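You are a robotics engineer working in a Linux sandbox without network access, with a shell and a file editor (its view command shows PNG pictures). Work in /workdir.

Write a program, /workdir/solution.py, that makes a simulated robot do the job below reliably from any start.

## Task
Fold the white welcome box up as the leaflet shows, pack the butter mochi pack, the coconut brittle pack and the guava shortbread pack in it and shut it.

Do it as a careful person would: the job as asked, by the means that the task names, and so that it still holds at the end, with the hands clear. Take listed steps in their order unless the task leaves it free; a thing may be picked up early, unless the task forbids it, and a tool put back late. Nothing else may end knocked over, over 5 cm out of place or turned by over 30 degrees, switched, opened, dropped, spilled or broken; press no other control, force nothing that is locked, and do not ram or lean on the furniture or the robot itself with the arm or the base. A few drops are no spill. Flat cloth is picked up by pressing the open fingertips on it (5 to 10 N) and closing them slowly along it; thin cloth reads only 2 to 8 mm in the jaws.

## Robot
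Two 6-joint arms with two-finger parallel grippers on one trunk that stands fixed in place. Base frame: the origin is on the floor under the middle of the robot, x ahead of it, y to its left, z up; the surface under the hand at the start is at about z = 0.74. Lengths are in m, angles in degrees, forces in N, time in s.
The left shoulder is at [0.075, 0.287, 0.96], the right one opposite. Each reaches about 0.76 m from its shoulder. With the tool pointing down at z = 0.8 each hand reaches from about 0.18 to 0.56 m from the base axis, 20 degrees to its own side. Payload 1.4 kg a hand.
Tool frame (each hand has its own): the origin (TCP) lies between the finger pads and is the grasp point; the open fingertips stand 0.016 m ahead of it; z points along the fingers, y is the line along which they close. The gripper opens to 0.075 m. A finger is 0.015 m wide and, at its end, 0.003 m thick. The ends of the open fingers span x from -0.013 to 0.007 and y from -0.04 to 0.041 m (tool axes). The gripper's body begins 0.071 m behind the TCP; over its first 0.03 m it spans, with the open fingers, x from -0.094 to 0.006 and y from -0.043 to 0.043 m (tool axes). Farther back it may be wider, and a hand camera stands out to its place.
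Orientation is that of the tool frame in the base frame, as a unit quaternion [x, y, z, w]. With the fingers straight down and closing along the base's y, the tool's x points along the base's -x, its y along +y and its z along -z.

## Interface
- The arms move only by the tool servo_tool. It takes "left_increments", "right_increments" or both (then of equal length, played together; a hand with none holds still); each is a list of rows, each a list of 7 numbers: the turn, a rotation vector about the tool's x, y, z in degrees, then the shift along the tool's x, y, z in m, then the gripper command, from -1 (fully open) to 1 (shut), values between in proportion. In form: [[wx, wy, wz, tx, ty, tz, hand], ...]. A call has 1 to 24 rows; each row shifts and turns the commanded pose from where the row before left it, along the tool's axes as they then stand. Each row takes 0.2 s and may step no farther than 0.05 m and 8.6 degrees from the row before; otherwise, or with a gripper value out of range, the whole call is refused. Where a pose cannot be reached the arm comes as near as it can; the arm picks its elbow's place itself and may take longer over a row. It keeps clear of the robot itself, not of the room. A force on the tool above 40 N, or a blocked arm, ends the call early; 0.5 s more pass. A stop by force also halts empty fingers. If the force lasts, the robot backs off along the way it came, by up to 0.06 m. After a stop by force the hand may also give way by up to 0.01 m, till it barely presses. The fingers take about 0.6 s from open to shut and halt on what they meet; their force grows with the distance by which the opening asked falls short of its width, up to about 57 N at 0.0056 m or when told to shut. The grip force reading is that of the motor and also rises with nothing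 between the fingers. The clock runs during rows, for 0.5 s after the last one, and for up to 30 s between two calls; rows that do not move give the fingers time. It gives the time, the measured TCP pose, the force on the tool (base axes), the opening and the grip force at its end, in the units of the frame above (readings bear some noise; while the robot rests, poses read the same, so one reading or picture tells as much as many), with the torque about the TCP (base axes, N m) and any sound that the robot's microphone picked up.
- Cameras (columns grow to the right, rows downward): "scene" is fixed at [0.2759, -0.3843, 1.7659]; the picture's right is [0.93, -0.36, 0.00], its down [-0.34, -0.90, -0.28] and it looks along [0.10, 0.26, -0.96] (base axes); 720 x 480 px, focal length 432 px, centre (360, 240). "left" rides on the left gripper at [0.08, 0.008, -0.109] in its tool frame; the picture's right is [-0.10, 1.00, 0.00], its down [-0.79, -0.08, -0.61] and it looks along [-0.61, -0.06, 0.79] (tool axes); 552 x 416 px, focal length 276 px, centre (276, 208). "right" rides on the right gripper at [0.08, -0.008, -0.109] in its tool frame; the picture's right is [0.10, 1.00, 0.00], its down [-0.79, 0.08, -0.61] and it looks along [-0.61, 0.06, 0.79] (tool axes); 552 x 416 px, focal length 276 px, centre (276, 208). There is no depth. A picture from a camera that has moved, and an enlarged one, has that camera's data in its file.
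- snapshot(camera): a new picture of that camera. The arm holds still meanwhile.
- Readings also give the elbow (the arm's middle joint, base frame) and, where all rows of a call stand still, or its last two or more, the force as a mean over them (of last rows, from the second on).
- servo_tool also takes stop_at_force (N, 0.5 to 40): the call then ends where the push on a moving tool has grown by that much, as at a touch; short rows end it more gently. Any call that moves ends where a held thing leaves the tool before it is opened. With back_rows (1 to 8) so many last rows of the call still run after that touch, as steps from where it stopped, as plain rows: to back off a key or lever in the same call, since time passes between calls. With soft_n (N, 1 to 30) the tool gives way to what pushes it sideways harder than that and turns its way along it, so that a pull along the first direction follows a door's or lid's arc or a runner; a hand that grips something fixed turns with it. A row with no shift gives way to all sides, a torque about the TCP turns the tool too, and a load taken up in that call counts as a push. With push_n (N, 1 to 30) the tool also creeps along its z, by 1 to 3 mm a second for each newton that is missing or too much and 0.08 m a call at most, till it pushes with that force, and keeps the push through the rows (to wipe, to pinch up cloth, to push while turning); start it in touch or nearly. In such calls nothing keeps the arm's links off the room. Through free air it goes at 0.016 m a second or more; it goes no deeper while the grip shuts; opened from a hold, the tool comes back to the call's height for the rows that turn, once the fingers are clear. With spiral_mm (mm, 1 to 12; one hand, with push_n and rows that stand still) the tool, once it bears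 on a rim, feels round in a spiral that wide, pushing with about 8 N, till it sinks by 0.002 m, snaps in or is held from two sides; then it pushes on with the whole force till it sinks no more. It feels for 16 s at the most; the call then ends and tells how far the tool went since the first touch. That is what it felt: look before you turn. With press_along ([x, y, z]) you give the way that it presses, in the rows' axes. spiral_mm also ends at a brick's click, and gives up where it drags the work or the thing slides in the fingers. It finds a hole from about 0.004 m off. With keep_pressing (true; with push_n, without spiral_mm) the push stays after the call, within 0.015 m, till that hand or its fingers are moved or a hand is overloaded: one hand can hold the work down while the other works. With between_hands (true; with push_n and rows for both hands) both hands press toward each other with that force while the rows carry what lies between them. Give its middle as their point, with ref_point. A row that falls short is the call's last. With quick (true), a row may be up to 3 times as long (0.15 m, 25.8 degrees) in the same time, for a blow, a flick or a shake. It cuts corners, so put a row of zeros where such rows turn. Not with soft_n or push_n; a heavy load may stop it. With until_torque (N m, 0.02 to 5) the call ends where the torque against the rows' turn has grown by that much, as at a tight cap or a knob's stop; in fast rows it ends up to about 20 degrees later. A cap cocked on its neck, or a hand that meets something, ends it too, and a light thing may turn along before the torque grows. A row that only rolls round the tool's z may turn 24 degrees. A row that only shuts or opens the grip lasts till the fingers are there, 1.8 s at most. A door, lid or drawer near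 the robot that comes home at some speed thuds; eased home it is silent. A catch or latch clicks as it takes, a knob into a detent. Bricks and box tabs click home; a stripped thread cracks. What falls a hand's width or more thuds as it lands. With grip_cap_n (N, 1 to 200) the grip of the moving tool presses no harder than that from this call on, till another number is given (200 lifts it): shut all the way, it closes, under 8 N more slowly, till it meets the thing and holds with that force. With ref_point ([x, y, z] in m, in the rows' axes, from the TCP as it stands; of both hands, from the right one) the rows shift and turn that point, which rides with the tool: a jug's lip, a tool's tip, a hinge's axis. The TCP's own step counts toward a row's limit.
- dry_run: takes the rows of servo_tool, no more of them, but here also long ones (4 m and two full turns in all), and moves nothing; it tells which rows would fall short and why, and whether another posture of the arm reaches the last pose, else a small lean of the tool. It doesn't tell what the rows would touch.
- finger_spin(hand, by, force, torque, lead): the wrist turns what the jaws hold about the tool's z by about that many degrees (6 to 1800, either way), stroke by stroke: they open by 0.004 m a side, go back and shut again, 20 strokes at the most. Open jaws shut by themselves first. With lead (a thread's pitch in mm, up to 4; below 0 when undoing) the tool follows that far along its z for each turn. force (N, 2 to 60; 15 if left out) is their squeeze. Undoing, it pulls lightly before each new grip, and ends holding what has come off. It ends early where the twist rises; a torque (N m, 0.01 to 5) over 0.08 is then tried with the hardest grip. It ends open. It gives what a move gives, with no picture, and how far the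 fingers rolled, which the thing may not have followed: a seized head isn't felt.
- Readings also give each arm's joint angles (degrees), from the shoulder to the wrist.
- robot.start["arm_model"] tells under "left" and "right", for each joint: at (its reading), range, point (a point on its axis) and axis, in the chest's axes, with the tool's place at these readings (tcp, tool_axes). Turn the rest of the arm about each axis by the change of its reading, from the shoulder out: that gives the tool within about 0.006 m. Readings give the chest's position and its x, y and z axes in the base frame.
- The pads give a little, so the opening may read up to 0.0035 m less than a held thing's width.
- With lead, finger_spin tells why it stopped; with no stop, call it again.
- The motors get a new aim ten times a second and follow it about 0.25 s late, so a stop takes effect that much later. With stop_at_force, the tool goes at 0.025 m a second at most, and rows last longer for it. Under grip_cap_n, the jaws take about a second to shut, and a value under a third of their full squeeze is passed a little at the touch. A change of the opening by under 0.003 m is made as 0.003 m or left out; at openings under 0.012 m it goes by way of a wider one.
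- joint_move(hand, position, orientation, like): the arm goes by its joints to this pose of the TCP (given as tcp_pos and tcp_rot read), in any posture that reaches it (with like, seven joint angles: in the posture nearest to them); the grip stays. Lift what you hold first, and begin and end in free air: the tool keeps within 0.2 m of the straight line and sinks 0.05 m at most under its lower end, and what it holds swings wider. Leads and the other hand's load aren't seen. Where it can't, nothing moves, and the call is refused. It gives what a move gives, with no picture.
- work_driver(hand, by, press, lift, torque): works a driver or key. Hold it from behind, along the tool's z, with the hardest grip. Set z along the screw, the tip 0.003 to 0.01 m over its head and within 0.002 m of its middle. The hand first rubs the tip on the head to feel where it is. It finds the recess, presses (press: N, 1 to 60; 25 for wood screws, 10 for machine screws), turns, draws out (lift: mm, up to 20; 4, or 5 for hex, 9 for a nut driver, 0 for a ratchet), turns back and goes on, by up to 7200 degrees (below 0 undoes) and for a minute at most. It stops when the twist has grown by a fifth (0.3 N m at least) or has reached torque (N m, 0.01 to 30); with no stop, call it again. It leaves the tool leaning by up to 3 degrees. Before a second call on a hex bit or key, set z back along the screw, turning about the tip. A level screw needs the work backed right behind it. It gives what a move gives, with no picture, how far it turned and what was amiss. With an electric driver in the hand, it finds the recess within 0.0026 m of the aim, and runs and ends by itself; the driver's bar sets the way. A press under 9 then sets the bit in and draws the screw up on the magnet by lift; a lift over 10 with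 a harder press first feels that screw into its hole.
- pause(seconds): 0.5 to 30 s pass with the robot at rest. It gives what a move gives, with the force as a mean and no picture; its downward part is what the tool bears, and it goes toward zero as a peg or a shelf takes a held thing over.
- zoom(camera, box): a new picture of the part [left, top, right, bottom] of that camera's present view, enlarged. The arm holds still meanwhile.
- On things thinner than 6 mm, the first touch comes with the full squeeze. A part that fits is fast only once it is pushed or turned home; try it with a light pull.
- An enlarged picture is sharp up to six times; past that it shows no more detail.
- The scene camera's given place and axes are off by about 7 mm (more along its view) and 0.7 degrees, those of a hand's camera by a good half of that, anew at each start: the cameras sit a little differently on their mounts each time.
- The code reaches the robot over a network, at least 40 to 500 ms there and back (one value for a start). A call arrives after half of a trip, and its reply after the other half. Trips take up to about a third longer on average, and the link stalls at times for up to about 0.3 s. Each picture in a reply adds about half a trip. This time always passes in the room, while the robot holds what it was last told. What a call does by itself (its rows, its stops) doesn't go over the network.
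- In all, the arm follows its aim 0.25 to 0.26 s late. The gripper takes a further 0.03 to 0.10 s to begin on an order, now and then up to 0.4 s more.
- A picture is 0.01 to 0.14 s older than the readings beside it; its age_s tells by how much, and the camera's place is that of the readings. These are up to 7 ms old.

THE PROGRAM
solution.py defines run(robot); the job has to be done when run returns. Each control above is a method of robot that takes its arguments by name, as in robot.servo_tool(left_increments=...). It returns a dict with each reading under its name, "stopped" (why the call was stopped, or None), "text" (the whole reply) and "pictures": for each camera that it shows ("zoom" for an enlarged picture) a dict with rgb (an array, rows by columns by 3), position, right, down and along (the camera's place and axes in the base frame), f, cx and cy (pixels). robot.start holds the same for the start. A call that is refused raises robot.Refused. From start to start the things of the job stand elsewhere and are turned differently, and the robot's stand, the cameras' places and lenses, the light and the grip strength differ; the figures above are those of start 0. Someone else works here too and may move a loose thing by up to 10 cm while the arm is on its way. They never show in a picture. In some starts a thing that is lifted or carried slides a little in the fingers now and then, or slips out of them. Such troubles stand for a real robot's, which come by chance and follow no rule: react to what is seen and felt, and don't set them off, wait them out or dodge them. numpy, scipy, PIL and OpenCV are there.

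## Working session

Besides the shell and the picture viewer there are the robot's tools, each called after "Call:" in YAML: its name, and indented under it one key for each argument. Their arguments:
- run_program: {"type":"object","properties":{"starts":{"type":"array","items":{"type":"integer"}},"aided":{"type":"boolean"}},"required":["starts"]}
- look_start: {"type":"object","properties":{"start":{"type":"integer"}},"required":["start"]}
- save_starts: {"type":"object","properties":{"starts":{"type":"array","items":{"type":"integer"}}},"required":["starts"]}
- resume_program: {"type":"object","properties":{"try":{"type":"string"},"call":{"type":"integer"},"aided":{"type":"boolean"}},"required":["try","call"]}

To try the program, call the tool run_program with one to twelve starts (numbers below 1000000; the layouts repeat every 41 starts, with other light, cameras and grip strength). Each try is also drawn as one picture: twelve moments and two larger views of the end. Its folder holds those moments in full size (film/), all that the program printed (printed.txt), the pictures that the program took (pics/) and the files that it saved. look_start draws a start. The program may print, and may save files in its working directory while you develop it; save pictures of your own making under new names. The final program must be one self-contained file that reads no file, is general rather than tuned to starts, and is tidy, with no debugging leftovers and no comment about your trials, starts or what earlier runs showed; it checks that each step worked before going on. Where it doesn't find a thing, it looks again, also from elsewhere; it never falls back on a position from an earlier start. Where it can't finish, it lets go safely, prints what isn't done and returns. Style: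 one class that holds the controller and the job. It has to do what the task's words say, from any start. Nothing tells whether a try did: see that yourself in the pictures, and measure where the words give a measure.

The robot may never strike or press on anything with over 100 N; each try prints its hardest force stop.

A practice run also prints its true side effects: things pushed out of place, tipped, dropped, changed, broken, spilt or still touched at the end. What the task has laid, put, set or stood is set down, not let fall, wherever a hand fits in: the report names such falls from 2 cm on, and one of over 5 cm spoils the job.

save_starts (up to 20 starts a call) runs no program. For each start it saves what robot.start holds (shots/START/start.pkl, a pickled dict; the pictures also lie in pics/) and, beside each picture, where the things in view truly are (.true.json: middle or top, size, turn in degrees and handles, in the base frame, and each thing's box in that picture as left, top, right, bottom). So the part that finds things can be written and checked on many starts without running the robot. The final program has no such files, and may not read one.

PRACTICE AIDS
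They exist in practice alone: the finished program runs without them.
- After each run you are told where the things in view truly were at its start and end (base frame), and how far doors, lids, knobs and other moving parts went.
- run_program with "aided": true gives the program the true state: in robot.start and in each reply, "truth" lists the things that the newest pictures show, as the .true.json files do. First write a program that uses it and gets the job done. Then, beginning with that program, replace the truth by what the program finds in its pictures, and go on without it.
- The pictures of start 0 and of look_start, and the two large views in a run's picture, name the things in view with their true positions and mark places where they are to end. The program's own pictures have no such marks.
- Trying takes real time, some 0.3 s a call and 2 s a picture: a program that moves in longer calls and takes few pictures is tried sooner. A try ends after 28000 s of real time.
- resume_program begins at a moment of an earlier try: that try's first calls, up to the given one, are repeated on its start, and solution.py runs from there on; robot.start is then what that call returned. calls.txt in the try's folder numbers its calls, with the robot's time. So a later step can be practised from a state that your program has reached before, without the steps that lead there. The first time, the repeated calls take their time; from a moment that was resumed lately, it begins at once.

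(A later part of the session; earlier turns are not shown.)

View /workdir/pics/ends121.png

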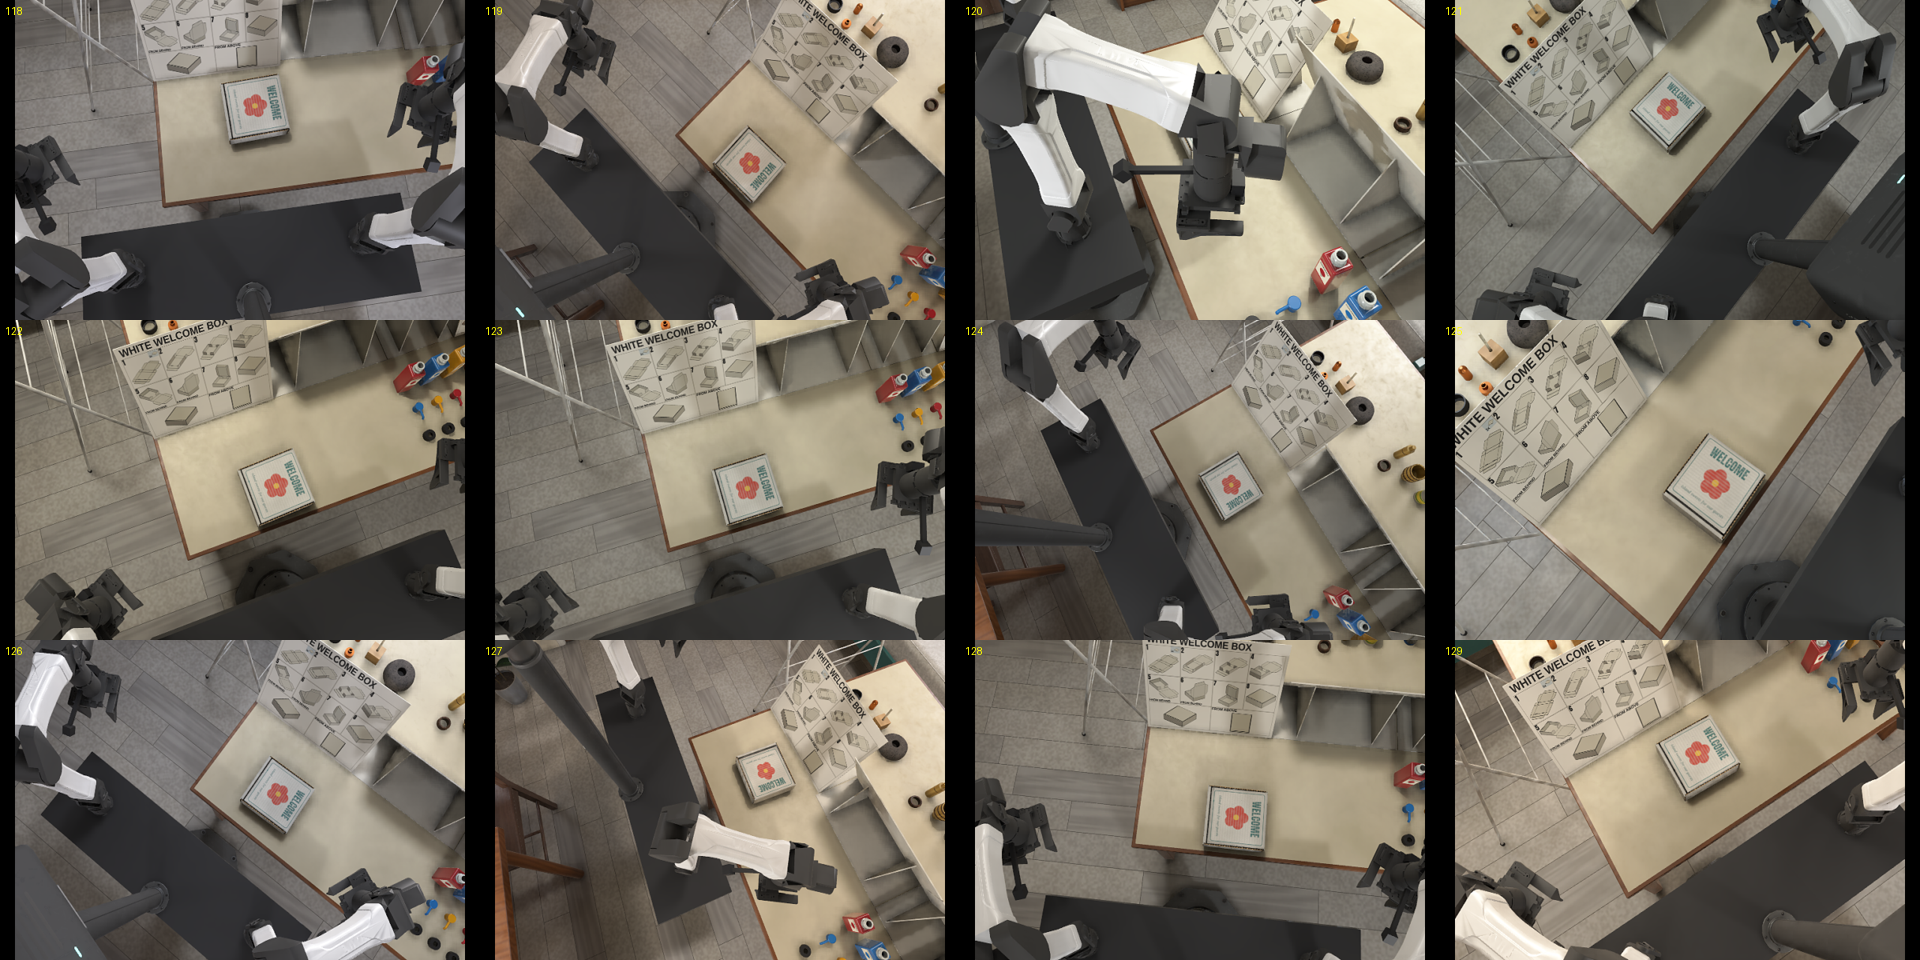

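Call:
run_program:
  starts: [347,348,144,432,146,147,148,149,150,151,156,158]

```text
start 347: the program ran to its end; ended at 2240 s after 1493 calls; force stops 2, the hardest at 43 N; side effects: none; picture: runs/122_start347/film.png
truly, at the start (base frame, m): white welcome box middle [0.424, -0.077, 0.741], turned -165.0 degrees; butter mochi pack middle [0.336, 0.244, 0.751], turned -109.0 degrees; white welcome box inside top [0.424, -0.079, 0.743], turned -165.0 degrees; coconut brittle pack middle [0.468, 0.259, 0.749], turned 150.0 degrees; guava shortbread pack middle [0.439, 0.164, 0.75], turned 90.0 degrees; white welcome box right front ear middle [0.287, 0.009, 0.741], turned to -0.0 degrees (shut 90.0, open 0.0); white welcome box right side middle [0.317, -0.105, 0.741], turned to 0.0 degrees (shut 90.0, open 0.0); white welcome box inner wall middle [0.381, 0.088, 0.741], turned to 0.0 degrees (shut 90.0, open 0.0); white welcome box front wall middle [0.394, 0.035, 0.741], turned to -0.0 degrees (shut 90.0, open 0.0); white welcome box wall top middle [0.387, 0.062, 0.741], turned to -0.0 degrees (shut 90.0, open 0.0); white welcome box right back ear middle [0.346, -0.216, 0.741], turned to 0.0 degrees (shut 90.0, open 0.0); white welcome box back wall middle [0.453, -0.189, 0.741], turned to -0.0 degrees (shut 90.0, open 0.0); white welcome box left front ear middle [0.501, 0.065, 0.741], turned to -0.0 degrees (shut 90.0, open 0.0); white welcome box left side middle [0.531, -0.049, 0.741], turned to 0.0 degrees (shut 90.0, open 0.0); white welcome box right lid wing middle [0.384, -0.324, 0.741], turned to 0.0 degrees (shut 90.0, open 0.0); white welcome box left back ear middle [0.56, -0.16, 0.741], turned to 0.0 degrees (shut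 90.0, open 0.0)
truly, at the end (base frame, m): white welcome box middle [0.449, -0.026, 0.741], turned 178.0 degrees; butter mochi pack middle [0.454, 0.021, 0.754], turned -94.0 degrees; white welcome box inside top [0.449, -0.028, 0.743], turned 178.0 degrees; coconut brittle pack middle [0.45, -0.027, 0.752], turned 88.0 degrees; guava shortbread pack middle [0.451, -0.078, 0.753], turned 88.0 degrees; red syrup bottle middle [0.56, -0.515, 0.803], turned -94.0 degrees; white welcome box right back ear middle [0.386, -0.112, 0.766], turned to 89.5 degrees (shut 90.0, open 0.0); blue syrup bottle middle [0.56, -0.597, 0.803], turned -87.0 degrees; white welcome box right front ear middle [0.395, 0.065, 0.766], turned to 89.6 degrees (shut 90.0, open 0.0); white welcome box back wall middle [0.445, -0.119, 0.766], turned to 87.5 degrees (shut 90.0, open 0.0); white welcome box wall top middle [0.453, 0.062, 0.789], turned to 92.6 degrees (shut 90.0, open 0.0); white welcome box front wall middle [0.453, 0.066, 0.766], turned to 89.4 degrees (shut 90.0, open 0.0); white welcome box inner wall middle [0.453, 0.059, 0.766], turned to 86.5 degrees (shut 90.0, open 0.0); yellow syrup bottle middle [0.56, -0.679, 0.803], turned -84.0 degrees; white welcome box lid flap middle [0.452, 0.054, 0.768], turned to 86.5 degrees (shut 90.0, open 0.0)
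truly, parts that move: white welcome box right front ear turns from 90 (shut) to 0 (open) degrees: -0 at the start, -78.9 to 155.5 on the way, 89.6 at the end; white welcome box right side turns from 90 (shut) to 0 (open) degrees: 0 at the start, 0 to 161.1 on the way, 89.8 at the end; white welcome box inner wall turns from 90 (shut) to 0 (open) degrees: 0 at the start, 0 to 109.9 on the way, 86.5 at the end; white welcome box front wall turns from 90 (shut) to 0 (open) degrees: -0 at the start, -0 to 91 on the way, 89.4 at the end; white welcome box wall top turns from 90 (shut) to 0 (open) degrees: -0 at the start, -0 to 98.2 on the way, 92.6 at the end; white welcome box right back ear turns from 90 (shut) to 0 (open) degrees: 0 at the start, -78.9 to 158.8 on the way, 89.5 at the end; white welcome box back wall turns from 90 (shut) to 0 (open) degrees: -0 at the start, -0.9 to 90.5 on the way, 87.5 at the end; white welcome box left front ear turns from 90 (shut) to 0 (open) degrees: -0 at the start, -57.8 to 155.8 on the way, 89.6 at the end
The box is folded, packed and shut.

start 348: the program ran to its end; ended at 2367 s after 1464 calls; force stops 1, the hardest at 40 N; side effects: none; picture: runs/122_start348/film.png
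truly, at the start (base frame, m): white welcome box middle [0.484, -0.152, 0.741], turned 175.0 degrees; butter mochi pack middle [0.387, 0.193, 0.751], turned -122.0 degrees; white welcome box inside top [0.484, -0.154, 0.743], turned 175.0 degrees; coconut brittle pack middle [0.597, 0.21, 0.749], turned -13.0 degrees; guava shortbread pack middle [0.512, 0.181, 0.75], turned -169.0 degrees; white welcome box right side middle [0.374, -0.142, 0.741], turned to 0.0 degrees (shut 90.0, open 0.0); white welcome box right front ear middle [0.385, -0.025, 0.741], turned to -0.0 degrees (shut 90.0, open 0.0); white welcome box right back ear middle [0.363, -0.256, 0.741], turned to 0.0 degrees (shut 90.0, open 0.0); white welcome box inner wall middle [0.5, 0.017, 0.741], turned to 0.0 degrees (shut 90.0, open 0.0); white welcome box wall top middle [0.498, -0.01, 0.741], turned to -0.0 degrees (shut 90.0, open 0.0); white welcome box front wall middle [0.495, -0.037, 0.741], turned to -0.0 degrees (shut 90.0, open 0.0); white welcome box back wall middle [0.473, -0.267, 0.741], turned to -0.0 degrees (shut 90.0, open 0.0); white welcome box right lid wing middle [0.362, -0.371, 0.741], turned to 0.0 degrees (shut 90.0, open 0.0); white welcome box left side middle [0.594, -0.163, 0.741], turned to 0.0 degrees (shut 90.0, open 0.0); white welcome box lid middle [0.463, -0.377, 0.741], turned to 0.0 degrees (shut 90.0, open 0.0); white welcome box left front ear middle [0.605, -0.046, 0.741], turned to -0.0 degrees (shut 90.0, open 0.0)
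truly, at the end (base frame, m): white welcome box middle [0.427, -0.069, 0.741], turned -178.0 degrees; butter mochi pack middle [0.423, -0.023, 0.754], turned -87.0 degrees; white welcome box inside top [0.427, -0.071, 0.743], turned -178.0 degrees; coconut brittle pack middle [0.427, -0.068, 0.752], turned 93.0 degrees; guava shortbread pack middle [0.427, -0.118, 0.753], turned -87.0 degrees; white welcome box right back ear middle [0.371, -0.159, 0.766], turned to 89.4 degrees (shut 90.0, open 0.0); white welcome box back wall middle [0.43, -0.162, 0.766], turned to 87.6 degrees (shut 90.0, open 0.0); red syrup bottle middle [0.56, -0.565, 0.803], turned -94.0 degrees; white welcome box right lid wing middle [0.348, -0.076, 0.768], turned to 97.7 degrees (shut 90.0, open 0.0); white welcome box left back ear middle [0.489, -0.155, 0.765], turned to 89.5 degrees (shut 90.0, open 0.0); white welcome box right side middle [0.341, -0.072, 0.766], turned to 89.6 degrees (shut 90.0, open 0.0); white welcome box lid middle [0.427, -0.076, 0.786], turned to 94.6 degrees (shut 90.0, open 0.0); blue syrup bottle middle [0.56, -0.647, 0.803], turned -87.0 degrees
truly, parts that move: white welcome box right side turns from 90 (shut) to 0 (open) degrees: 0 at the start, 0 to 160 on the way, 89.6 at the end; white welcome box right front ear turns from 90 (shut) to 0 (open) degrees: -0 at the start, -75.9 to 152.2 on the way, 89.6 at the end; white welcome box right back ear turns from 90 (shut) to 0 (open) degrees: 0 at the start, -75.8 to 162.6 on the way, 89.4 at the end; white welcome box inner wall turns from 90 (shut) to 0 (open) degrees: 0 at the start, -0.1 to 110.1 on the way, 86.7 at the end; white welcome box wall top turns from 90 (shut) to 0 (open) degrees: -0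 at the start, -0.1 to 97.8 on the way, 92.5 at the end; white welcome box front wall turns from 90 (shut) to 0 (open) degrees: -0 at the start, -0 to 90.8 on the way, 89.4 at the end; white welcome box back wall turns from 90 (shut) to 0 (open) degrees: -0 at the start, -0.1 to 90.6 on the way, 87.6 at the end; white welcome box right lid wing turns from 90 (shut) to 0 (open) degrees: 0 at the start, 0 to 168.4 on the way, 97.7 at the end
The box is folded, packed and shut.

start 144: the program ran to its end; ended at 2368 s after 1399 calls; force stops 0; side effects: none; picture: runs/122_start144/film.png
truly, at the start (base frame, m): white welcome box middle [0.527, -0.195, 0.741], turned 147.0 degrees; butter mochi pack middle [0.412, 0.106, 0.751], turned 120.0 degrees; white welcome box inside top [0.526, -0.197, 0.743], turned 147.0 degrees; coconut brittle pack middle [0.661, 0.133, 0.749], turned -173.0 degrees; guava shortbread pack middle [0.554, 0.091, 0.75], turned -95.0 degrees; white welcome box right back ear middle [0.372, -0.232, 0.742], turned to 0.0 degrees (shut 90.0, open 0.0); white welcome box right side middle [0.434, -0.135, 0.741], turned to 0.0 degrees (shut 90.0, open 0.0); white welcome box right lid wing middle [0.318, -0.334, 0.741], turned to 0.0 degrees (shut 90.0, open 0.0); white welcome box right front ear middle [0.498, -0.037, 0.741], turned to -0.0 degrees (shut 90.0, open 0.0); white welcome box back wall middle [0.464, -0.293, 0.742], turned to 0.0 degrees (shut 90.0, open 0.0); white welcome box lid middle [0.404, -0.386, 0.741], turned to -0.0 degrees (shut 90.0, open 0.0); white welcome box front wall middle [0.59, -0.098, 0.741], turned to 0.0 degrees (shut 90.0, open 0.0); white welcome box wall top middle [0.604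, -0.075, 0.741], turned to 0.0 degrees (shut 90.0, open 0.0); white welcome box inner wall middle [0.619, -0.052, 0.741], turned to 0.0 degrees (shut 90.0, open 0.0); white welcome box left back ear middle [0.557, -0.352, 0.741], turned to 0.0 degrees (shut 90.0, open 0.0); white welcome box left side middle [0.62, -0.255, 0.741], turned to -0.0 degrees (shut 90.0, open 0.0)
truly, at the end (base frame, m): white welcome box middle [0.433, -0.078, 0.741], turned -179.0 degrees; butter mochi pack middle [0.43, -0.033, 0.754], turned 91.0 degrees; white welcome box inside top [0.433, -0.08, 0.743], turned -179.0 degrees; coconut brittle pack middle [0.431, -0.079, 0.752], turned -89.0 degrees; guava shortbread pack middle [0.434, -0.13, 0.753], turned -89.0 degrees; white welcome box right back ear middle [0.375, -0.168, 0.766], turned to 89.4 degrees (shut 90.0, open 0.0); white welcome box back wall middle [0.435, -0.171, 0.766], turned to 87.6 degrees (shut 90.0, open 0.0); white welcome box right lid wing middle [0.354, -0.084, 0.768], turned to 98.2 degrees (shut 90.0, open 0.0); white welcome box left back ear middle [0.494, -0.165, 0.765], turned to 89.4 degrees (shut 90.0, open 0.0); white welcome box right side middle [0.346, -0.08, 0.766], turned to 89.6 degrees (shut 90.0, open 0.0); white welcome box lid middle [0.433, -0.085, 0.786], turned to 94.6 degrees (shut 90.0, open 0.0); red syrup bottle middle [0.61, -0.615, 0.803], turned -94.0 degrees
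truly, parts that move: white welcome box right back ear turns from 90 (shut) to 0 (open) degrees: 0 at the start, -74.9 to 157.3 on the way, 89.4 at the end; white welcome box right side turns from 90 (shut) to 0 (open) degrees: 0 at the start, 0 to 159.7 on the way, 89.6 at the end; white welcome box right lid wing turns from 90 (shut) to 0 (open) degrees: 0 at the start, 0 to 168.9 on the way, 98.2 at the end; white welcome box right front ear turns from 90 (shut) to 0 (open) degrees: -0 at the start, -74.9 to 154.1 on the way, 89.6 at the end; white welcome box back wall turns from 90 (shut) to 0 (open) degrees: 0 at the start, -0.4 to 90.6 on the way, 87.6 at the end; white welcome box lid turns from 90 (shut) to 0 (open) degrees: -0 at the start, -2.3 to 94.6 on the way, 94.6 at the end; white welcome box front wall turns from 90 (shut) to 0 (open) degrees: 0 at the start, 0 to 90.8 on the way, 89.4 at the end; white welcome box wall top turns from 90 (shut) to 0 (open) degrees: 0 at the start, 0 to 97.7 on the way, 92.5 at the end
The box is folded, packed and shut.

start 432: the program ran to its end; ended at 2222 s after 1496 calls; force stops 1, the hardest at 40 N; side effects: none; picture: runs/122_start432/film.png
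truly, at the start (base frame, m): white welcome box middle [0.369, -0.179, 0.741], turned 158.0 degrees; butter mochi pack middle [0.285, 0.102, 0.751], turned 82.0 degrees; white welcome box inside top [0.368, -0.18, 0.743], turned 158.0 degrees; coconut brittle pack middle [0.504, 0.176, 0.749], turned -98.0 degrees; guava shortbread pack middle [0.516, 0.092, 0.75], turned -87.0 degrees; white welcome box right side middle [0.267, -0.136, 0.741], turned to 0.0 degrees (shut 90.0, open 0.0); white welcome box right front ear middle [0.312, -0.028, 0.741], turned to -0.0 degrees (shut 90.0, open 0.0); white welcome box front wall middle [0.413, -0.072, 0.741], turned to -0.0 degrees (shut 90.0, open 0.0); white welcome box right back ear middle [0.223, -0.243, 0.741], turned to 0.0 degrees (shut 90.0, open 0.0); white welcome box back wall middle [0.325, -0.286, 0.741], turned to -0.0 degrees (shut 90.0, open 0.0); white welcome box wall top middle [0.424, -0.046, 0.741], turned to -0.0 degrees (shut 90.0, open 0.0); white welcome box inner wall middle [0.434, -0.021, 0.741], turned to 0.0 degrees (shut 90.0, open 0.0); white welcome box left side middle [0.471, -0.221, 0.741], turned to 0.0 degrees (shut 90.0, open 0.0); white welcome box left front ear middle [0.516, -0.112, 0.741], turned to -0.0 degrees (shut 90.0, open 0.0); white welcome box left back ear middle [0.427, -0.327, 0.741], turned to 0.0 degrees (shut 90.0, open 0.0); white welcome box right lid wing middle [0.188, -0.352, 0.741], turned to 0.0 degrees (shut 90.0, open 0.0)
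truly, at the end (base frame, m): white welcome box middle [0.446, -0.068, 0.741], turned -179.0 degrees; butter mochi pack middle [0.444, -0.024, 0.754], turned 92.0 degrees; coconut brittle pack middle [0.442, -0.071, 0.752], turned -89.0 degrees; guava shortbread pack middle [0.444, -0.123, 0.753], turned -89.0 degrees; white welcome box right back ear middle [0.389, -0.158, 0.766], turned to 89.4 degrees (shut 90.0, open 0.0); red syrup bottle middle [0.51, -0.615, 0.803], turned -94.0 degrees; white welcome box back wall middle [0.449, -0.16, 0.766], turned to 87.4 degrees (shut 90.0, open 0.0); white welcome box left back ear middle [0.508, -0.154, 0.765], turned to 89.4 degrees (shut 90.0, open 0.0); white welcome box right lid wing middle [0.367, -0.074, 0.771], turned to 98.2 degrees (shut 90.0, open 0.0); blue syrup bottle middle [0.51, -0.697, 0.803], turned -87.0 degrees; white welcome box right side middle [0.36, -0.07, 0.766], turned to 89.6 degrees (shut 90.0, open 0.0); white welcome box lid middle [0.446, -0.075, 0.789], turned to 92.8 degrees (shut 90.0, open 0.0)
truly, parts that move: white welcome box right side turns from 90 (shut) to 0 (open) degrees: 0 at the start, 0 to 160.5 on the way, 89.6 at the end; white welcome box right front ear turns from 90 (shut) to 0 (open) degrees: -0 at the start, -77.5 to 157.3 on the way, 89.6 at the end; white welcome box front wall turns from 90 (shut) to 0 (open) degrees: -0 at the start, -0 to 91.3 on the way, 89.4 at the end; white welcome box right back ear turns from 90 (shut) to 0 (open) degrees: 0 at the start, -77.4 to 153 on the way, 89.4 at the end; white welcome box back wall turns from 90 (shut) to 0 (open) degrees: -0 at the start, -0.8 to 90.5 on the way, 87.4 at the end; white welcome box wall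 top turns from 90 (shut) to 0 (open) degrees: -0 at the start, -0 to 97.6 on the way, 93.1 at the end; white welcome box inner wall turns from 90 (shut) to 0 (open) degrees: 0 at the start, 0 to 109.6 on the way, 86 at the end; white welcome box left side turns from 90 (shut) to 0 (open) degrees: 0 at the start, 0 to 160 on the way, 90.1 at the end
The box is folded, packed and shut.

start 146: the program ran to its end; ended at 2632 s after 1621 calls; force stops 8, the hardest at 50 N; side effects: none; picture: runs/122_start146/film.png
truly, at the start (base frame, m): white welcome box middle [0.451, -0.177, 0.741], turned 161.0 degrees; butter mochi pack middle [0.471, 0.194, 0.751], turned -88.0 degrees; white welcome box inside top [0.451, -0.179, 0.743], turned 161.0 degrees; coconut brittle pack middle [0.605, 0.181, 0.749], turned 66.0 degrees; guava shortbread pack middle [0.415, 0.12, 0.75], turned -81.0 degrees; white welcome box right side middle [0.347, -0.141, 0.741], turned to 0.0 degrees (shut 90.0, open 0.0); white welcome box right back ear middle [0.309, -0.249, 0.741], turned to 0.0 degrees (shut 90.0, open 0.0); white welcome box back wall middle [0.413, -0.287, 0.741], turned to -0.0 degrees (shut 90.0, open 0.0); white welcome box right front ear middle [0.386, -0.03, 0.741], turned to -0.0 degrees (shut 90.0, open 0.0); white welcome box front wall middle [0.49, -0.068, 0.741], turned to -0.0 degrees (shut 90.0, open 0.0); white welcome box wall top middle [0.499, -0.042, 0.741], turned to -0.0 degrees (shut 90.0, open 0.0); white welcome box left side middle [0.555, -0.214, 0.741], turned to 0.0 degrees (shut 90.0, open 0.0); white welcome box inner wall middle [0.508, -0.017, 0.741], turned to -0.0 degrees (shut 90.0, open 0.0); white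 welcome box right lid wing middle [0.28, -0.36, 0.741], turned to 0.0 degrees (shut 90.0, open 0.0); white welcome box left back ear middle [0.517, -0.323, 0.741], turned to 0.0 degrees (shut 90.0, open 0.0); white welcome box lid middle [0.376, -0.391, 0.741], turned to 0.0 degrees (shut 90.0, open 0.0)
truly, at the end (base frame, m): white welcome box middle [0.427, -0.093, 0.741], turned 177.0 degrees; butter mochi pack middle [0.433, -0.049, 0.754], turned -92.0 degrees; white welcome box inside top [0.427, -0.095, 0.743], turned 177.0 degrees; coconut brittle pack middle [0.429, -0.094, 0.752], turned 86.0 degrees; guava shortbread pack middle [0.426, -0.144, 0.753], turned -91.0 degrees; white welcome box right back ear middle [0.363, -0.179, 0.766], turned to 89.4 degrees (shut 90.0, open 0.0); white welcome box back wall middle [0.423, -0.186, 0.766], turned to 87.5 degrees (shut 90.0, open 0.0); white welcome box left back ear middle [0.482, -0.185, 0.765], turned to 89.4 degrees (shut 90.0, open 0.0); white welcome box right lid wing middle [0.348, -0.094, 0.768], turned to 98.5 degrees (shut 90.0, open 0.0); white welcome box right side middle [0.34, -0.089, 0.766], turned to 89.6 degrees (shut 90.0, open 0.0); white welcome box lid middle [0.427, -0.101, 0.787], turned to 94.1 degrees (shut 90.0, open 0.0)
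truly, parts that move: white welcome box right side turns from 90 (shut) to 0 (open) degrees: 0 at the start, 0 to 161 on the way, 89.6 at the end; white welcome box right back ear turns from 90 (shut) to 0 (open) degrees: 0 at the start, -78.9 to 159.7 on the way, 89.4 at the end; white welcome box back wall turns from 90 (shut) to 0 (open) degrees: -0 at the start, -0.2 to 90.6 on the way, 87.5 at the end; white welcome box right front ear turns from 90 (shut) to 0 (open) degrees: -0 at the start, -78.9 to 155.1 on the way, 89.6 at the end; white welcome box front wall turns from 90 (shut) to 0 (open) degrees: -0 at the start, -0.3 to 90.8 on the way, 89.4 at the end; white welcome box wall top turns from 90 (shut) to 0 (open) degrees: -0 at the start, -0.1 to 98.3 on the way, 93.4 at the end; white welcome box left side turns from 90 (shut) to 0 (open) degrees: 0 at the start, 0 to 161.5 on the way, 90.4 at the end; white welcome box inner wall turns from 90 (shut) to 0 (open) degrees: -0 at the start, -0.1 to 109.7 on the way, 85.8 at the end
The box is folded, packed and shut.

start 147: the program ran to its end; ended at 2135 s after 1451 calls; force stops 0; side effects: none; picture: runs/122_start147/film.png
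truly, at the start (base frame, m): white welcome box middle [0.502, -0.215, 0.741], turned 168.0 degrees; butter mochi pack middle [0.416, 0.062, 0.751], turned -46.0 degrees; white welcome box inside top [0.501, -0.216, 0.743], turned 168.0 degrees; coconut brittle pack middle [0.562, 0.119, 0.749], turned -114.0 degrees; guava shortbread pack middle [0.578, 0.027, 0.75], turned -97.0 degrees; white welcome box right side middle [0.393, -0.192, 0.741], turned to 0.0 degrees (shut 90.0, open 0.0); white welcome box right back ear middle [0.37, -0.305, 0.741], turned to 0.0 degrees (shut 90.0, open 0.0); white welcome box right front ear middle [0.417, -0.077, 0.741], turned to -0.0 degrees (shut 90.0, open 0.0); white welcome box back wall middle [0.478, -0.328, 0.741], turned to -0.0 degrees (shut 90.0, open 0.0); white welcome box front wall middle [0.525, -0.101, 0.741], turned to -0.0 degrees (shut 90.0, open 0.0); white welcome box right lid wing middle [0.357, -0.419, 0.741], turned to 0.0 degrees (shut 90.0, open 0.0); white welcome box wall top middle [0.53, -0.074, 0.741], turned to -0.0 degrees (shut 90.0, open 0.0); white welcome box inner wall middle [0.536, -0.048, 0.741], turned to 0.0 degrees (shut 90.0, open 0.0); white welcome box lid middle [0.456, -0.436, 0.741], turned to 0.0 degrees (shut 90.0, open 0.0); white welcome box left side middle [0.61, -0.237, 0.741], turned to 0.0 degrees (shut 90.0, open 0.0); white welcome box left back ear middle [0.587, -0.35, 0.741], turned to 0.0 degrees (shut 90.0, open 0.0)
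truly, at the end (base frame, m): white welcome box middle [0.445, -0.09, 0.741], turned 180.0 degrees; butter mochi pack middle [0.445, -0.043, 0.754], turned -89.0 degrees; white welcome box inside top [0.445, -0.092, 0.743], turned 180.0 degrees; coconut brittle pack middle [0.442, -0.089, 0.752], turned -90.0 degrees; guava shortbread pack middle [0.442, -0.141, 0.753], turned -89.0 degrees; white welcome box right back ear middle [0.385, -0.178, 0.766], turned to 89.4 degrees (shut 90.0, open 0.0); white welcome box back wall middle [0.445, -0.183, 0.766], turned to 87.4 degrees (shut 90.0, open 0.0); white welcome box right lid wing middle [0.365, -0.094, 0.771], turned to 98.0 degrees (shut 90.0, open 0.0); white welcome box right side middle [0.358, -0.09, 0.766], turned to 89.5 degrees (shut 90.0, open 0.0); white welcome box left back ear middle [0.504, -0.179, 0.765], turned to 89.4 degrees (shut 90.0, open 0.0); white welcome box lid middle [0.445, -0.097, 0.79], turned to 92.5 degrees (shut 90.0, open 0.0)
truly, parts that move: white welcome box right side turns from 90 (shut) to 0 (open) degrees: 0 at the start, 0 to 157 on the way, 89.5 at the end; white welcome box right back ear turns from 90 (shut) to 0 (open) degrees: 0 at the start, -65.9 to 156.8 on the way, 89.4 at the end; white welcome box right front ear turns from 90 (shut) to 0 (open) degrees: -0 at the start, -65.9 to 154.5 on the way, 89.6 at the end; white welcome box back wall turns from 90 (shut) to 0 (open) degrees: -0 at the start, -0.2 to 90.6 on the way, 87.4 at the end; white welcome box front wall turns from 90 (shut) to 0 (open) degrees: -0 at the start, -0 to 91.3 on the way, 89.4 at the end; white welcome box right lid wing turns from 90 (shut) to 0 (open) degrees: 0 at the start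, 0 to 169.5 on the way, 98 at the end; white welcome box wall top turns from 90 (shut) to 0 (open) degrees: -0 at the start, -0 to 97.4 on the way, 92.7 at the end; white welcome box inner wall turns from 90 (shut) to 0 (open) degrees: 0 at the start, 0 to 110.1 on the way, 86.5 at the end
The box is folded, packed and shut.

start 148: the program ran to its end; ended at 2370 s after 1490 calls; force stops 3, the hardest at 40 N; side effects: none; picture: runs/122_start148/film.png
truly, at the start (base frame, m): white welcome box middle [0.407, -0.159, 0.741], turned 168.0 degrees; butter mochi pack middle [0.466, 0.178, 0.751], turned 77.0 degrees; white welcome box inside top [0.407, -0.16, 0.743], turned 168.0 degrees; coconut brittle pack middle [0.356, 0.09, 0.749], turned -106.0 degrees; guava shortbread pack middle [0.542, 0.083, 0.75], turned -90.0 degrees; white welcome box right side middle [0.299, -0.136, 0.741], turned to 0.0 degrees (shut 90.0, open 0.0); white welcome box right front ear middle [0.323, -0.021, 0.741], turned to -0.0 degrees (shut 90.0, open 0.0); white welcome box right back ear middle [0.276, -0.249, 0.741], turned to 0.0 degrees (shut 90.0, open 0.0); white welcome box front wall middle [0.431, -0.045, 0.741], turned to -0.0 degrees (shut 90.0, open 0.0); white welcome box wall top middle [0.437, -0.019, 0.741], turned to -0.0 degrees (shut 90.0, open 0.0); white welcome box back wall middle [0.384, -0.272, 0.741], turned to -0.0 degrees (shut 90.0, open 0.0); white welcome box inner wall middle [0.442, 0.008, 0.741], turned to 0.0 degrees (shut 90.0, open 0.0); white welcome box left side middle [0.516, -0.181, 0.741], turned to 0.0 degrees (shut 90.0, open 0.0); white welcome box left front ear middle [0.54, -0.066, 0.741],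 turned to -0.0 degrees (shut 90.0, open 0.0); white welcome box right lid wing middle [0.262, -0.363, 0.741], turned to 0.0 degrees (shut 90.0, open 0.0); white welcome box left back ear middle [0.492, -0.294, 0.741], turned to 0.0 degrees (shut 90.0, open 0.0)
truly, at the end (base frame, m): white welcome box middle [0.455, -0.078, 0.741], turned -179.0 degrees; butter mochi pack middle [0.452, -0.035, 0.754], turned 91.0 degrees; white welcome box inside top [0.455, -0.08, 0.743], turned -179.0 degrees; coconut brittle pack middle [0.451, -0.078, 0.752], turned -89.0 degrees; guava shortbread pack middle [0.452, -0.13, 0.753], turned -90.0 degrees; white welcome box right back ear middle [0.396, -0.167, 0.765], turned to 89.4 degrees (shut 90.0, open 0.0); white welcome box back wall middle [0.456, -0.171, 0.766], turned to 87.5 degrees (shut 90.0, open 0.0); red syrup bottle middle [0.56, -0.615, 0.803], turned -94.0 degrees; white welcome box right lid wing middle [0.375, -0.083, 0.768], turned to 97.6 degrees (shut 90.0, open 0.0); white welcome box right side middle [0.369, -0.079, 0.766], turned to 90.1 degrees (shut 90.0, open 0.0); white welcome box left back ear middle [0.515, -0.166, 0.765], turned to 89.5 degrees (shut 90.0, open 0.0); white welcome box lid middle [0.455, -0.085, 0.787], turned to 94.2 degrees (shut 90.0, open 0.0); blue syrup bottle middle [0.56, -0.697, 0.803], turned -87.0 degrees
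truly, parts that move: white welcome box right side turns from 90 (shut) to 0 (open) degrees: 0 at the start, 0 to 160.5 on the way, 90.1 at the end; white welcome box right front ear turns from 90 (shut) to 0 (open) degrees: -0 at the start, -77.4 to 157 on the way, 89.6 at the end; white welcome box right back ear turns from 90 (shut) to 0 (open) degrees: 0 at the start, -77.4 to 155.3 on the way, 89.4 at the end; white welcome box front wall turns from 90 (shut) to 0 (open) degrees: -0 at the start, -0 to 90.8 on the way, 89.4 at the end; white welcome box wall top turns from 90 (shut) to 0 (open) degrees: -0 at the start, -0.1 to 98.3 on the way, 92.8 at the end; white welcome box back wall turns from 90 (shut) to 0 (open) degrees: -0 at the start, -0.5 to 90.5 on the way, 87.5 at the end; white welcome box inner wall turns from 90 (shut) to 0 (open) degrees: 0 at the start, 0 to 109.9 on the way, 86.4 at the end; white welcome box left side turns from 90 (shut) to 0 (open) degrees: 0 at the start, 0 to 161.2 on the way, 90.5 at the end
The box is folded, packed and shut.

start 149: the program ran to its end; ended at 2923 s after 1625 calls; force stops 4, the hardest at 42 N; side effects: none; picture: runs/122_start149/film.png
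truly, at the start (base frame, m): white welcome box middle [0.384, -0.206, 0.741], turned 177.0 degrees; butter mochi pack middle [0.341, 0.132, 0.751], turned -82.0 degrees; white welcome box inside top [0.384, -0.208, 0.743], turned 177.0 degrees; coconut brittle pack middle [0.498, 0.125, 0.749], turned 100.0 degrees; guava shortbread pack middle [0.467, 0.043, 0.75], turned -92.0 degrees; white welcome box right front ear middle [0.28, -0.082, 0.741], turned to -0.0 degrees (shut 90.0, open 0.0); white welcome box right side middle [0.273, -0.199, 0.741], turned to 0.0 degrees (shut 90.0, open 0.0); white welcome box front wall middle [0.39, -0.09, 0.741], turned to -0.0 degrees (shut 90.0, open 0.0); white welcome box wall top middle [0.392, -0.063, 0.741], turned to -0.0 degrees (shut 90.0, open 0.0); white welcome box inner wall middle [0.394, -0.036, 0.741], turned to 0.0 degrees (shut 90.0, open 0.0); white welcome box right back ear middle [0.267, -0.315, 0.741], turned to 0.0 degrees (shut 90.0, open 0.0); white welcome box left front ear middle [0.501, -0.095, 0.741], turned to -0.0 degrees (shut 90.0, open 0.0); white welcome box left side middle [0.494, -0.212, 0.741], turned to 0.0 degrees (shut 90.0, open 0.0); white welcome box back wall middle [0.377, -0.321, 0.741], turned to -0.0 degrees (shut 90.0, open 0.0); white welcome box left back ear middle [0.487, -0.327, 0.741], turned to 0.0 degrees (shut 90.0, open 0.0); white welcome box right lid wing middle [0.27, -0.429, 0.741], turned to 0.0 degrees (shut 90.0, open 0.0)
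truly, at the end (base frame, m): white welcome box middle [0.439, -0.079, 0.741], turned 179.0 degrees; butter mochi pack middle [0.44, -0.035, 0.754], turned -89.0 degrees; white welcome box inside top [0.439, -0.08, 0.743], turned 179.0 degrees; coconut brittle pack middle [0.441, -0.08, 0.752], turned 88.0 degrees; guava shortbread pack middle [0.435, -0.128, 0.753], turned -90.0 degrees; white welcome box right back ear middle [0.377, -0.165, 0.766], turned to 91.0 degrees (shut 90.0, open 0.0); white welcome box back wall middle [0.437, -0.171, 0.766], turned to 87.4 degrees (shut 90.0, open 0.0); red syrup bottle middle [0.51, -0.665, 0.803], turned -94.0 degrees; white welcome box right lid wing middle [0.36, -0.08, 0.773], turned to 98.7 degrees (shut 90.0, open 0.0); white welcome box left back ear middle [0.496, -0.168, 0.765], turned to 90.8 degrees (shut 90.0, open 0.0); white welcome box right side middle [0.352, -0.077, 0.766], turned to 89.7 degrees (shut 90.0, open 0.0); white welcome box lid middle [0.439, -0.086, 0.791], turned to 91.3 degrees (shut 90.0, open 0.0)
truly, parts that move: white welcome box right front ear turns from 90 (shut) to 0 (open) degrees: -0 at the start, -75.8 to 152.9 on the way, 89.6 at the end; white welcome box right side turns from 90 (shut) to 0 (open) degrees: 0 at the start, 0 to 160 on the way, 89.7 at the end; white welcome box front wall turns from 90 (shut) to 0 (open) degrees: -0 at the start, -0 to 91.3 on the way, 89.4 at the end; white welcome box wall top turns from 90 (shut) to 0 (open) degrees: -0 at the start, -0.1 to 97.7 on the way, 92 at the end; white welcome box inner wall turns from 90 (shut) to 0 (open) degrees: 0 at the start, -0.1 to 110.4 on the way, 87.1 at the end; white welcome box right back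 ear turns from 90 (shut) to 0 (open) degrees: 0 at the start, -75.8 to 158.9 on the way, 91 at the end; white welcome box left front ear turns from 90 (shut) to 0 (open) degrees: -0 at the start, -56.8 to 162.4 on the way, 89.6 at the end; white welcome box left side turns from 90 (shut) to 0 (open) degrees: 0 at the start, 0 to 154.2 on the way, 90.1 at the end
The box is folded, packed and shut.

start 150: the program ran to its end; ended at 2509 s after 1667 calls; force stops 4, the hardest at 54 N; side effects: torch leaflet was pushed out of place; picture: runs/122_start150/film.png
truly, at the start (base frame, m): white welcome box middle [0.449, -0.288, 0.741], turned 152.0 degrees; butter mochi pack middle [0.354, 0.005, 0.751], turned 140.0 degrees; white welcome box inside top [0.449, -0.29, 0.743], turned 152.0 degrees; coconut brittle pack middle [0.578, 0.085, 0.749], turned -103.0 degrees; guava shortbread pack middle [0.529, 0.008, 0.75], turned -89.0 degrees; white welcome box right side middle [0.351, -0.237, 0.741], turned to 0.0 degrees (shut 90.0, open 0.0); white welcome box right front ear middle [0.406, -0.133, 0.741], turned to -0.0 degrees (shut 90.0, open 0.0); white welcome box right back ear middle [0.298, -0.34, 0.741], turned to 0.0 degrees (shut 90.0, open 0.0); white welcome box front wall middle [0.503, -0.186, 0.741], turned to -0.0 degrees (shut 90.0, open 0.0); white welcome box back wall middle [0.396, -0.391, 0.741], turned to -0.0 degrees (shut 90.0, open 0.0); white welcome box wall top middle [0.516, -0.161, 0.741], turned to -0.0 degrees (shut 90.0, open 0.0); white welcome box inner wall middle [0.528, -0.137, 0.741], turned to 0.0 degrees (shut 90.0, open 0.0); white welcome box left side middle [0.548, -0.339, 0.741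], turned to 0.0 degrees (shut 90.0, open 0.0); white welcome box right lid wing middle [0.254, -0.445, 0.741], turned to 0.0 degrees (shut 90.0, open 0.0); white welcome box left front ear middle [0.602, -0.235, 0.741], turned to -0.0 degrees (shut 90.0, open 0.0); white welcome box left back ear middle [0.494, -0.442, 0.741], turned to 0.0 degrees (shut 90.0, open 0.0)
truly, at the end (base frame, m): white welcome box middle [0.448, -0.166, 0.741], turned -179.0 degrees; butter mochi pack middle [0.436, -0.125, 0.754], turned 92.0 degrees; white welcome box inside top [0.448, -0.167, 0.743], turned -179.0 degrees; coconut brittle pack middle [0.437, -0.171, 0.752], turned -90.0 degrees; guava shortbread pack middle [0.44, -0.222, 0.753], turned -90.0 degrees; white welcome box right back ear middle [0.39, -0.255, 0.766], turned to 89.4 degrees (shut 90.0, open 0.0); white welcome box back wall middle [0.449, -0.258, 0.766], turned to 87.5 degrees (shut 90.0, open 0.0); white welcome box right lid wing middle [0.368, -0.172, 0.768], turned to 97.5 degrees (shut 90.0, open 0.0); white welcome box right side middle [0.361, -0.167, 0.766], turned to 89.6 degrees (shut 90.0, open 0.0); white welcome box left back ear middle [0.509, -0.253, 0.765], turned to 89.4 degrees (shut 90.0, open 0.0); white welcome box lid middle [0.448, -0.173, 0.786], turned to 94.6 degrees (shut 90.0, open 0.0); white welcome box left lid wing middle [0.527, -0.169, 0.767], turned to 96.9 degrees (shut 90.0, open 0.0); white welcome box right front ear middle [0.389, -0.078, 0.766], turned to 89.6 degrees (shut 90.0, open 0.0); white welcome box left side middle [0.534, -0.164, 0.766], turned to 90.1 degrees (shut 90.0, open 0.0); white welcome box wall top middle [0.446, -0.077, 0.789], turned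 to 92.8 degrees (shut 90.0, open 0.0); white welcome box lid flap middle [0.446, -0.085, 0.763], turned to 85.1 degrees (shut 90.0, open 0.0)
truly, parts that move: white welcome box right side turns from 90 (shut) to 0 (open) degrees: 0 at the start, 0 to 160.6 on the way, 89.6 at the end; white welcome box right front ear turns from 90 (shut) to 0 (open) degrees: -0 at the start, -77.9 to 154.3 on the way, 89.6 at the end; white welcome box right back ear turns from 90 (shut) to 0 (open) degrees: 0 at the start, -77.8 to 161.1 on the way, 89.4 at the end; white welcome box front wall turns from 90 (shut) to 0 (open) degrees: -0 at the start, -0 to 90.6 on the way, 89.4 at the end; white welcome box back wall turns from 90 (shut) to 0 (open) degrees: -0 at the start, -0.6 to 90.6 on the way, 87.5 at the end; white welcome box wall top turns from 90 (shut) to 0 (open) degrees: -0 at the start, -0.1 to 97.6 on the way, 92.8 at the end; white welcome box inner wall turns from 90 (shut) to 0 (open) degrees: 0 at the start, 0 to 109.6 on the way, 86.3 at the end; white welcome box left side turns from 90 (shut) to 0 (open) degrees: 0 at the start, 0 to 161.5 on the way, 90.1 at the end
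The box is folded, packed and shut.

start 151: the program ran to its end; ended at 1984 s after 1351 calls; force stops 0; side effects: none; picture: runs/122_start151/film.png
truly, at the start (base frame, m): white welcome box middle [0.386, -0.235, 0.741], turned 177.0 degrees; butter mochi pack middle [0.307, 0.04, 0.751], turned 169.0 degrees; white welcome box inside top [0.386, -0.237, 0.743], turned 177.0 degrees; coconut brittle pack middle [0.519, 0.142, 0.749], turned -83.0 degrees; guava shortbread pack middle [0.451, 0.037, 0.75], turned -103.0 degrees; white welcome box right side middle [0.275, -0.23, 0.741], turned to 0.0 degrees (shut 90.0, open 0.0); white welcome box back wall middle [0.38, -0.351, 0.741], turned to -0.0 degrees (shut 90.0, open 0.0); white welcome box right back ear middle [0.27, -0.345, 0.741], turned to 0.0 degrees (shut 90.0, open 0.0); white welcome box front wall middle [0.391, -0.119, 0.741], turned to -0.0 degrees (shut 90.0, open 0.0); white welcome box right front ear middle [0.281, -0.113, 0.741], turned to -0.0 degrees (shut 90.0, open 0.0); white welcome box left side middle [0.496, -0.24, 0.741], turned to 0.0 degrees (shut 90.0, open 0.0); white welcome box wall top middle [0.392, -0.092, 0.741], turned to -0.0 degrees (shut 90.0, open 0.0); white welcome box left back ear middle [0.491, -0.355, 0.741], turned to 0.0 degrees (shut 90.0, open 0.0); white welcome box inner wall middle [0.394, -0.065, 0.741], turned to 0.0 degrees (shut 90.0, open 0.0); white welcome box left front ear middle [0.502, -0.123, 0.741], turned to -0.0 degrees (shut 90.0, open 0.0); white welcome box lid middle [0.375, -0.461, 0.741], turned to 0.0 degrees (shut 90.0, open 0.0)
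truly, at the end (base frame, m): white welcome box middle [0.455, -0.114, 0.741], turned 179.0 degrees; butter mochi pack middle [0.451, -0.067, 0.754], turned 89.0 degrees; white welcome box inside top [0.455, -0.116, 0.743], turned 179.0 degrees; coconut brittle pack middle [0.453, -0.112, 0.752], turned -93.0 degrees; guava shortbread pack middle [0.448, -0.163, 0.753], turned -91.0 degrees; white welcome box right back ear middle [0.394, -0.201, 0.766], turned to 89.4 degrees (shut 90.0, open 0.0); white welcome box back wall middle [0.453, -0.207, 0.766], turned to 87.5 degrees (shut 90.0, open 0.0); white welcome box right lid wing middle [0.375, -0.117, 0.769], turned to 96.6 degrees (shut 90.0, open 0.0); white welcome box right side middle [0.368, -0.112, 0.766], turned to 89.8 degrees (shut 90.0, open 0.0); white welcome box left back ear middle [0.513, -0.203, 0.765], turned to 89.5 degrees (shut 90.0, open 0.0); red syrup bottle middle [0.51, -0.665, 0.803], turned -94.0 degrees; white welcome box lid middle [0.455, -0.121, 0.787], turned to 93.8 degrees (shut 90.0, open 0.0)
truly, parts that move: white welcome box right side turns from 90 (shut) to 0 (open) degrees: 0 at the start, 0 to 160 on the way, 89.8 at the end; white welcome box back wall turns from 90 (shut) to 0 (open) degrees: -0 at the start, -0.8 to 90.6 on the way, 87.5 at the end; white welcome box right back ear turns from 90 (shut) to 0 (open) degrees: 0 at the start, -75.9 to 159.2 on the way, 89.4 at the end; white welcome box front wall turns from 90 (shut) to 0 (open) degrees: -0 at the start, -0 to 90.9 on the way, 89.4 at the end; white welcome box right front ear turns from 90 (shut) to 0 (open) degrees: -0 at the start, -75.9 to 156.3 on the way, 89.6 at the end; white welcome box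 left side turns from 90 (shut) to 0 (open) degrees: 0 at the start, 0 to 161.4 on the way, 90.5 at the end; white welcome box wall top turns from 90 (shut) to 0 (open) degrees: -0 at the start, -0 to 98.4 on the way, 93 at the end; white welcome box left back ear turns from 90 (shut) to 0 (open) degrees: 0 at the start, -78.9 to 159.9 on the way, 89.5 at the end
The box is folded, packed and shut.

start 156: the program ran to its end; ended at 2226 s after 1351 calls; force stops 0; side effects: none; picture: runs/122_start156/film.png
truly, at the start (base frame, m): white welcome box middle [0.472, -0.082, 0.741], turned -165.0 degrees; butter mochi pack middle [0.381, 0.182, 0.751], turned -19.0 degrees; white welcome box inside top [0.472, -0.083, 0.743], turned -165.0 degrees; coconut brittle pack middle [0.584, 0.298, 0.749], turned 109.0 degrees; guava shortbread pack middle [0.498, 0.207, 0.75], turned -78.0 degrees; white welcome box right side middle [0.365, -0.111, 0.741], turned to 0.0 degrees (shut 90.0, open 0.0); white welcome box right front ear middle [0.334, 0.002, 0.741], turned to -0.0 degrees (shut 90.0, open 0.0); white welcome box right back ear middle [0.396, -0.222, 0.741], turned to 0.0 degrees (shut 90.0, open 0.0); white welcome box front wall middle [0.441, 0.03, 0.741], turned to -0.0 degrees (shut 90.0, open 0.0); white welcome box wall top middle [0.434, 0.056, 0.741], turned to -0.0 degrees (shut 90.0, open 0.0); white welcome box back wall middle [0.503, -0.193, 0.741], turned to -0.0 degrees (shut 90.0, open 0.0); white welcome box inner wall middle [0.427, 0.082, 0.741], turned to 0.0 degrees (shut 90.0, open 0.0); white welcome box right lid wing middle [0.436, -0.33, 0.741], turned to 0.0 degrees (shut 90.0, open 0.0); white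 welcome box left side middle [0.579, -0.052, 0.741], turned to 0.0 degrees (shut 90.0, open 0.0); white welcome box left front ear middle [0.547, 0.061, 0.741], turned to -0.0 degrees (shut 90.0, open 0.0); white welcome box lid middle [0.532, -0.3, 0.741], turned to 0.0 degrees (shut 90.0, open 0.0)
truly, at the end (base frame, m): white welcome box middle [0.433, -0.031, 0.741], turned -177.0 degrees; butter mochi pack middle [0.428, 0.015, 0.754], turned -91.0 degrees; white welcome box inside top [0.433, -0.033, 0.743], turned -177.0 degrees; coconut brittle pack middle [0.431, -0.032, 0.752], turned 92.0 degrees; guava shortbread pack middle [0.434, -0.083, 0.753], turned -87.0 degrees; white welcome box right back ear middle [0.378, -0.122, 0.766], turned to 89.4 degrees (shut 90.0, open 0.0); white welcome box back wall middle [0.437, -0.123, 0.766], turned to 87.4 degrees (shut 90.0, open 0.0); red syrup bottle middle [0.61, -0.515, 0.803], turned -94.0 degrees; blue syrup bottle middle [0.61, -0.597, 0.803], turned -87.0 degrees; white welcome box left back ear middle [0.497, -0.116, 0.765], turned to 89.4 degrees (shut 90.0, open 0.0); white welcome box right lid wing middle [0.354, -0.039, 0.77], turned to 97.6 degrees (shut 90.0, open 0.0); white welcome box right side middle [0.346, -0.035, 0.766], turned to 89.5 degrees (shut 90.0, open 0.0); white welcome box right front ear middle [0.371, 0.055, 0.766], turned to 89.6 degrees (shut 90.0, open 0.0); white welcome box wall top middle [0.429, 0.058, 0.789], turned to 92.3 degrees (shut 90.0, open 0.0)
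truly, parts that move: white welcome box right side turns from 90 (shut) to 0 (open) degrees: 0 at the start, 0 to 160.5 on the way, 89.5 at the end; white welcome box right front ear turns from 90 (shut) to 0 (open) degrees: -0 at the start, -77.4 to 158.7 on the way, 89.6 at the end; white welcome box right back ear turns from 90 (shut) to 0 (open) degrees: 0 at the start, -77.4 to 157.9 on the way, 89.4 at the end; white welcome box front wall turns from 90 (shut) to 0 (open) degrees: -0 at the start, -0 to 90.6 on the way, 89.4 at the end; white welcome box wall top turns from 90 (shut) to 0 (open) degrees: -0 at the start, -0 to 97.6 on the way, 92.3 at the end; white welcome box back wall turns from 90 (shut) to 0 (open) degrees: -0 at the start, -0.3 to 90.6 on the way, 87.4 at the end; white welcome box inner wall turns from 90 (shut) to 0 (open) degrees: 0 at the start, 0 to 109.4 on the way, 86.8 at the end; white welcome box right lid wing turns from 90 (shut) to 0 (open) degrees: 0 at the start, 0 to 167.5 on the way, 97.6 at the end
The box is folded, packed and shut.

start 158: the program ran to its end; ended at 2302 s after 1359 calls; force stops 0; side effects: none; picture: runs/122_start158/film.png
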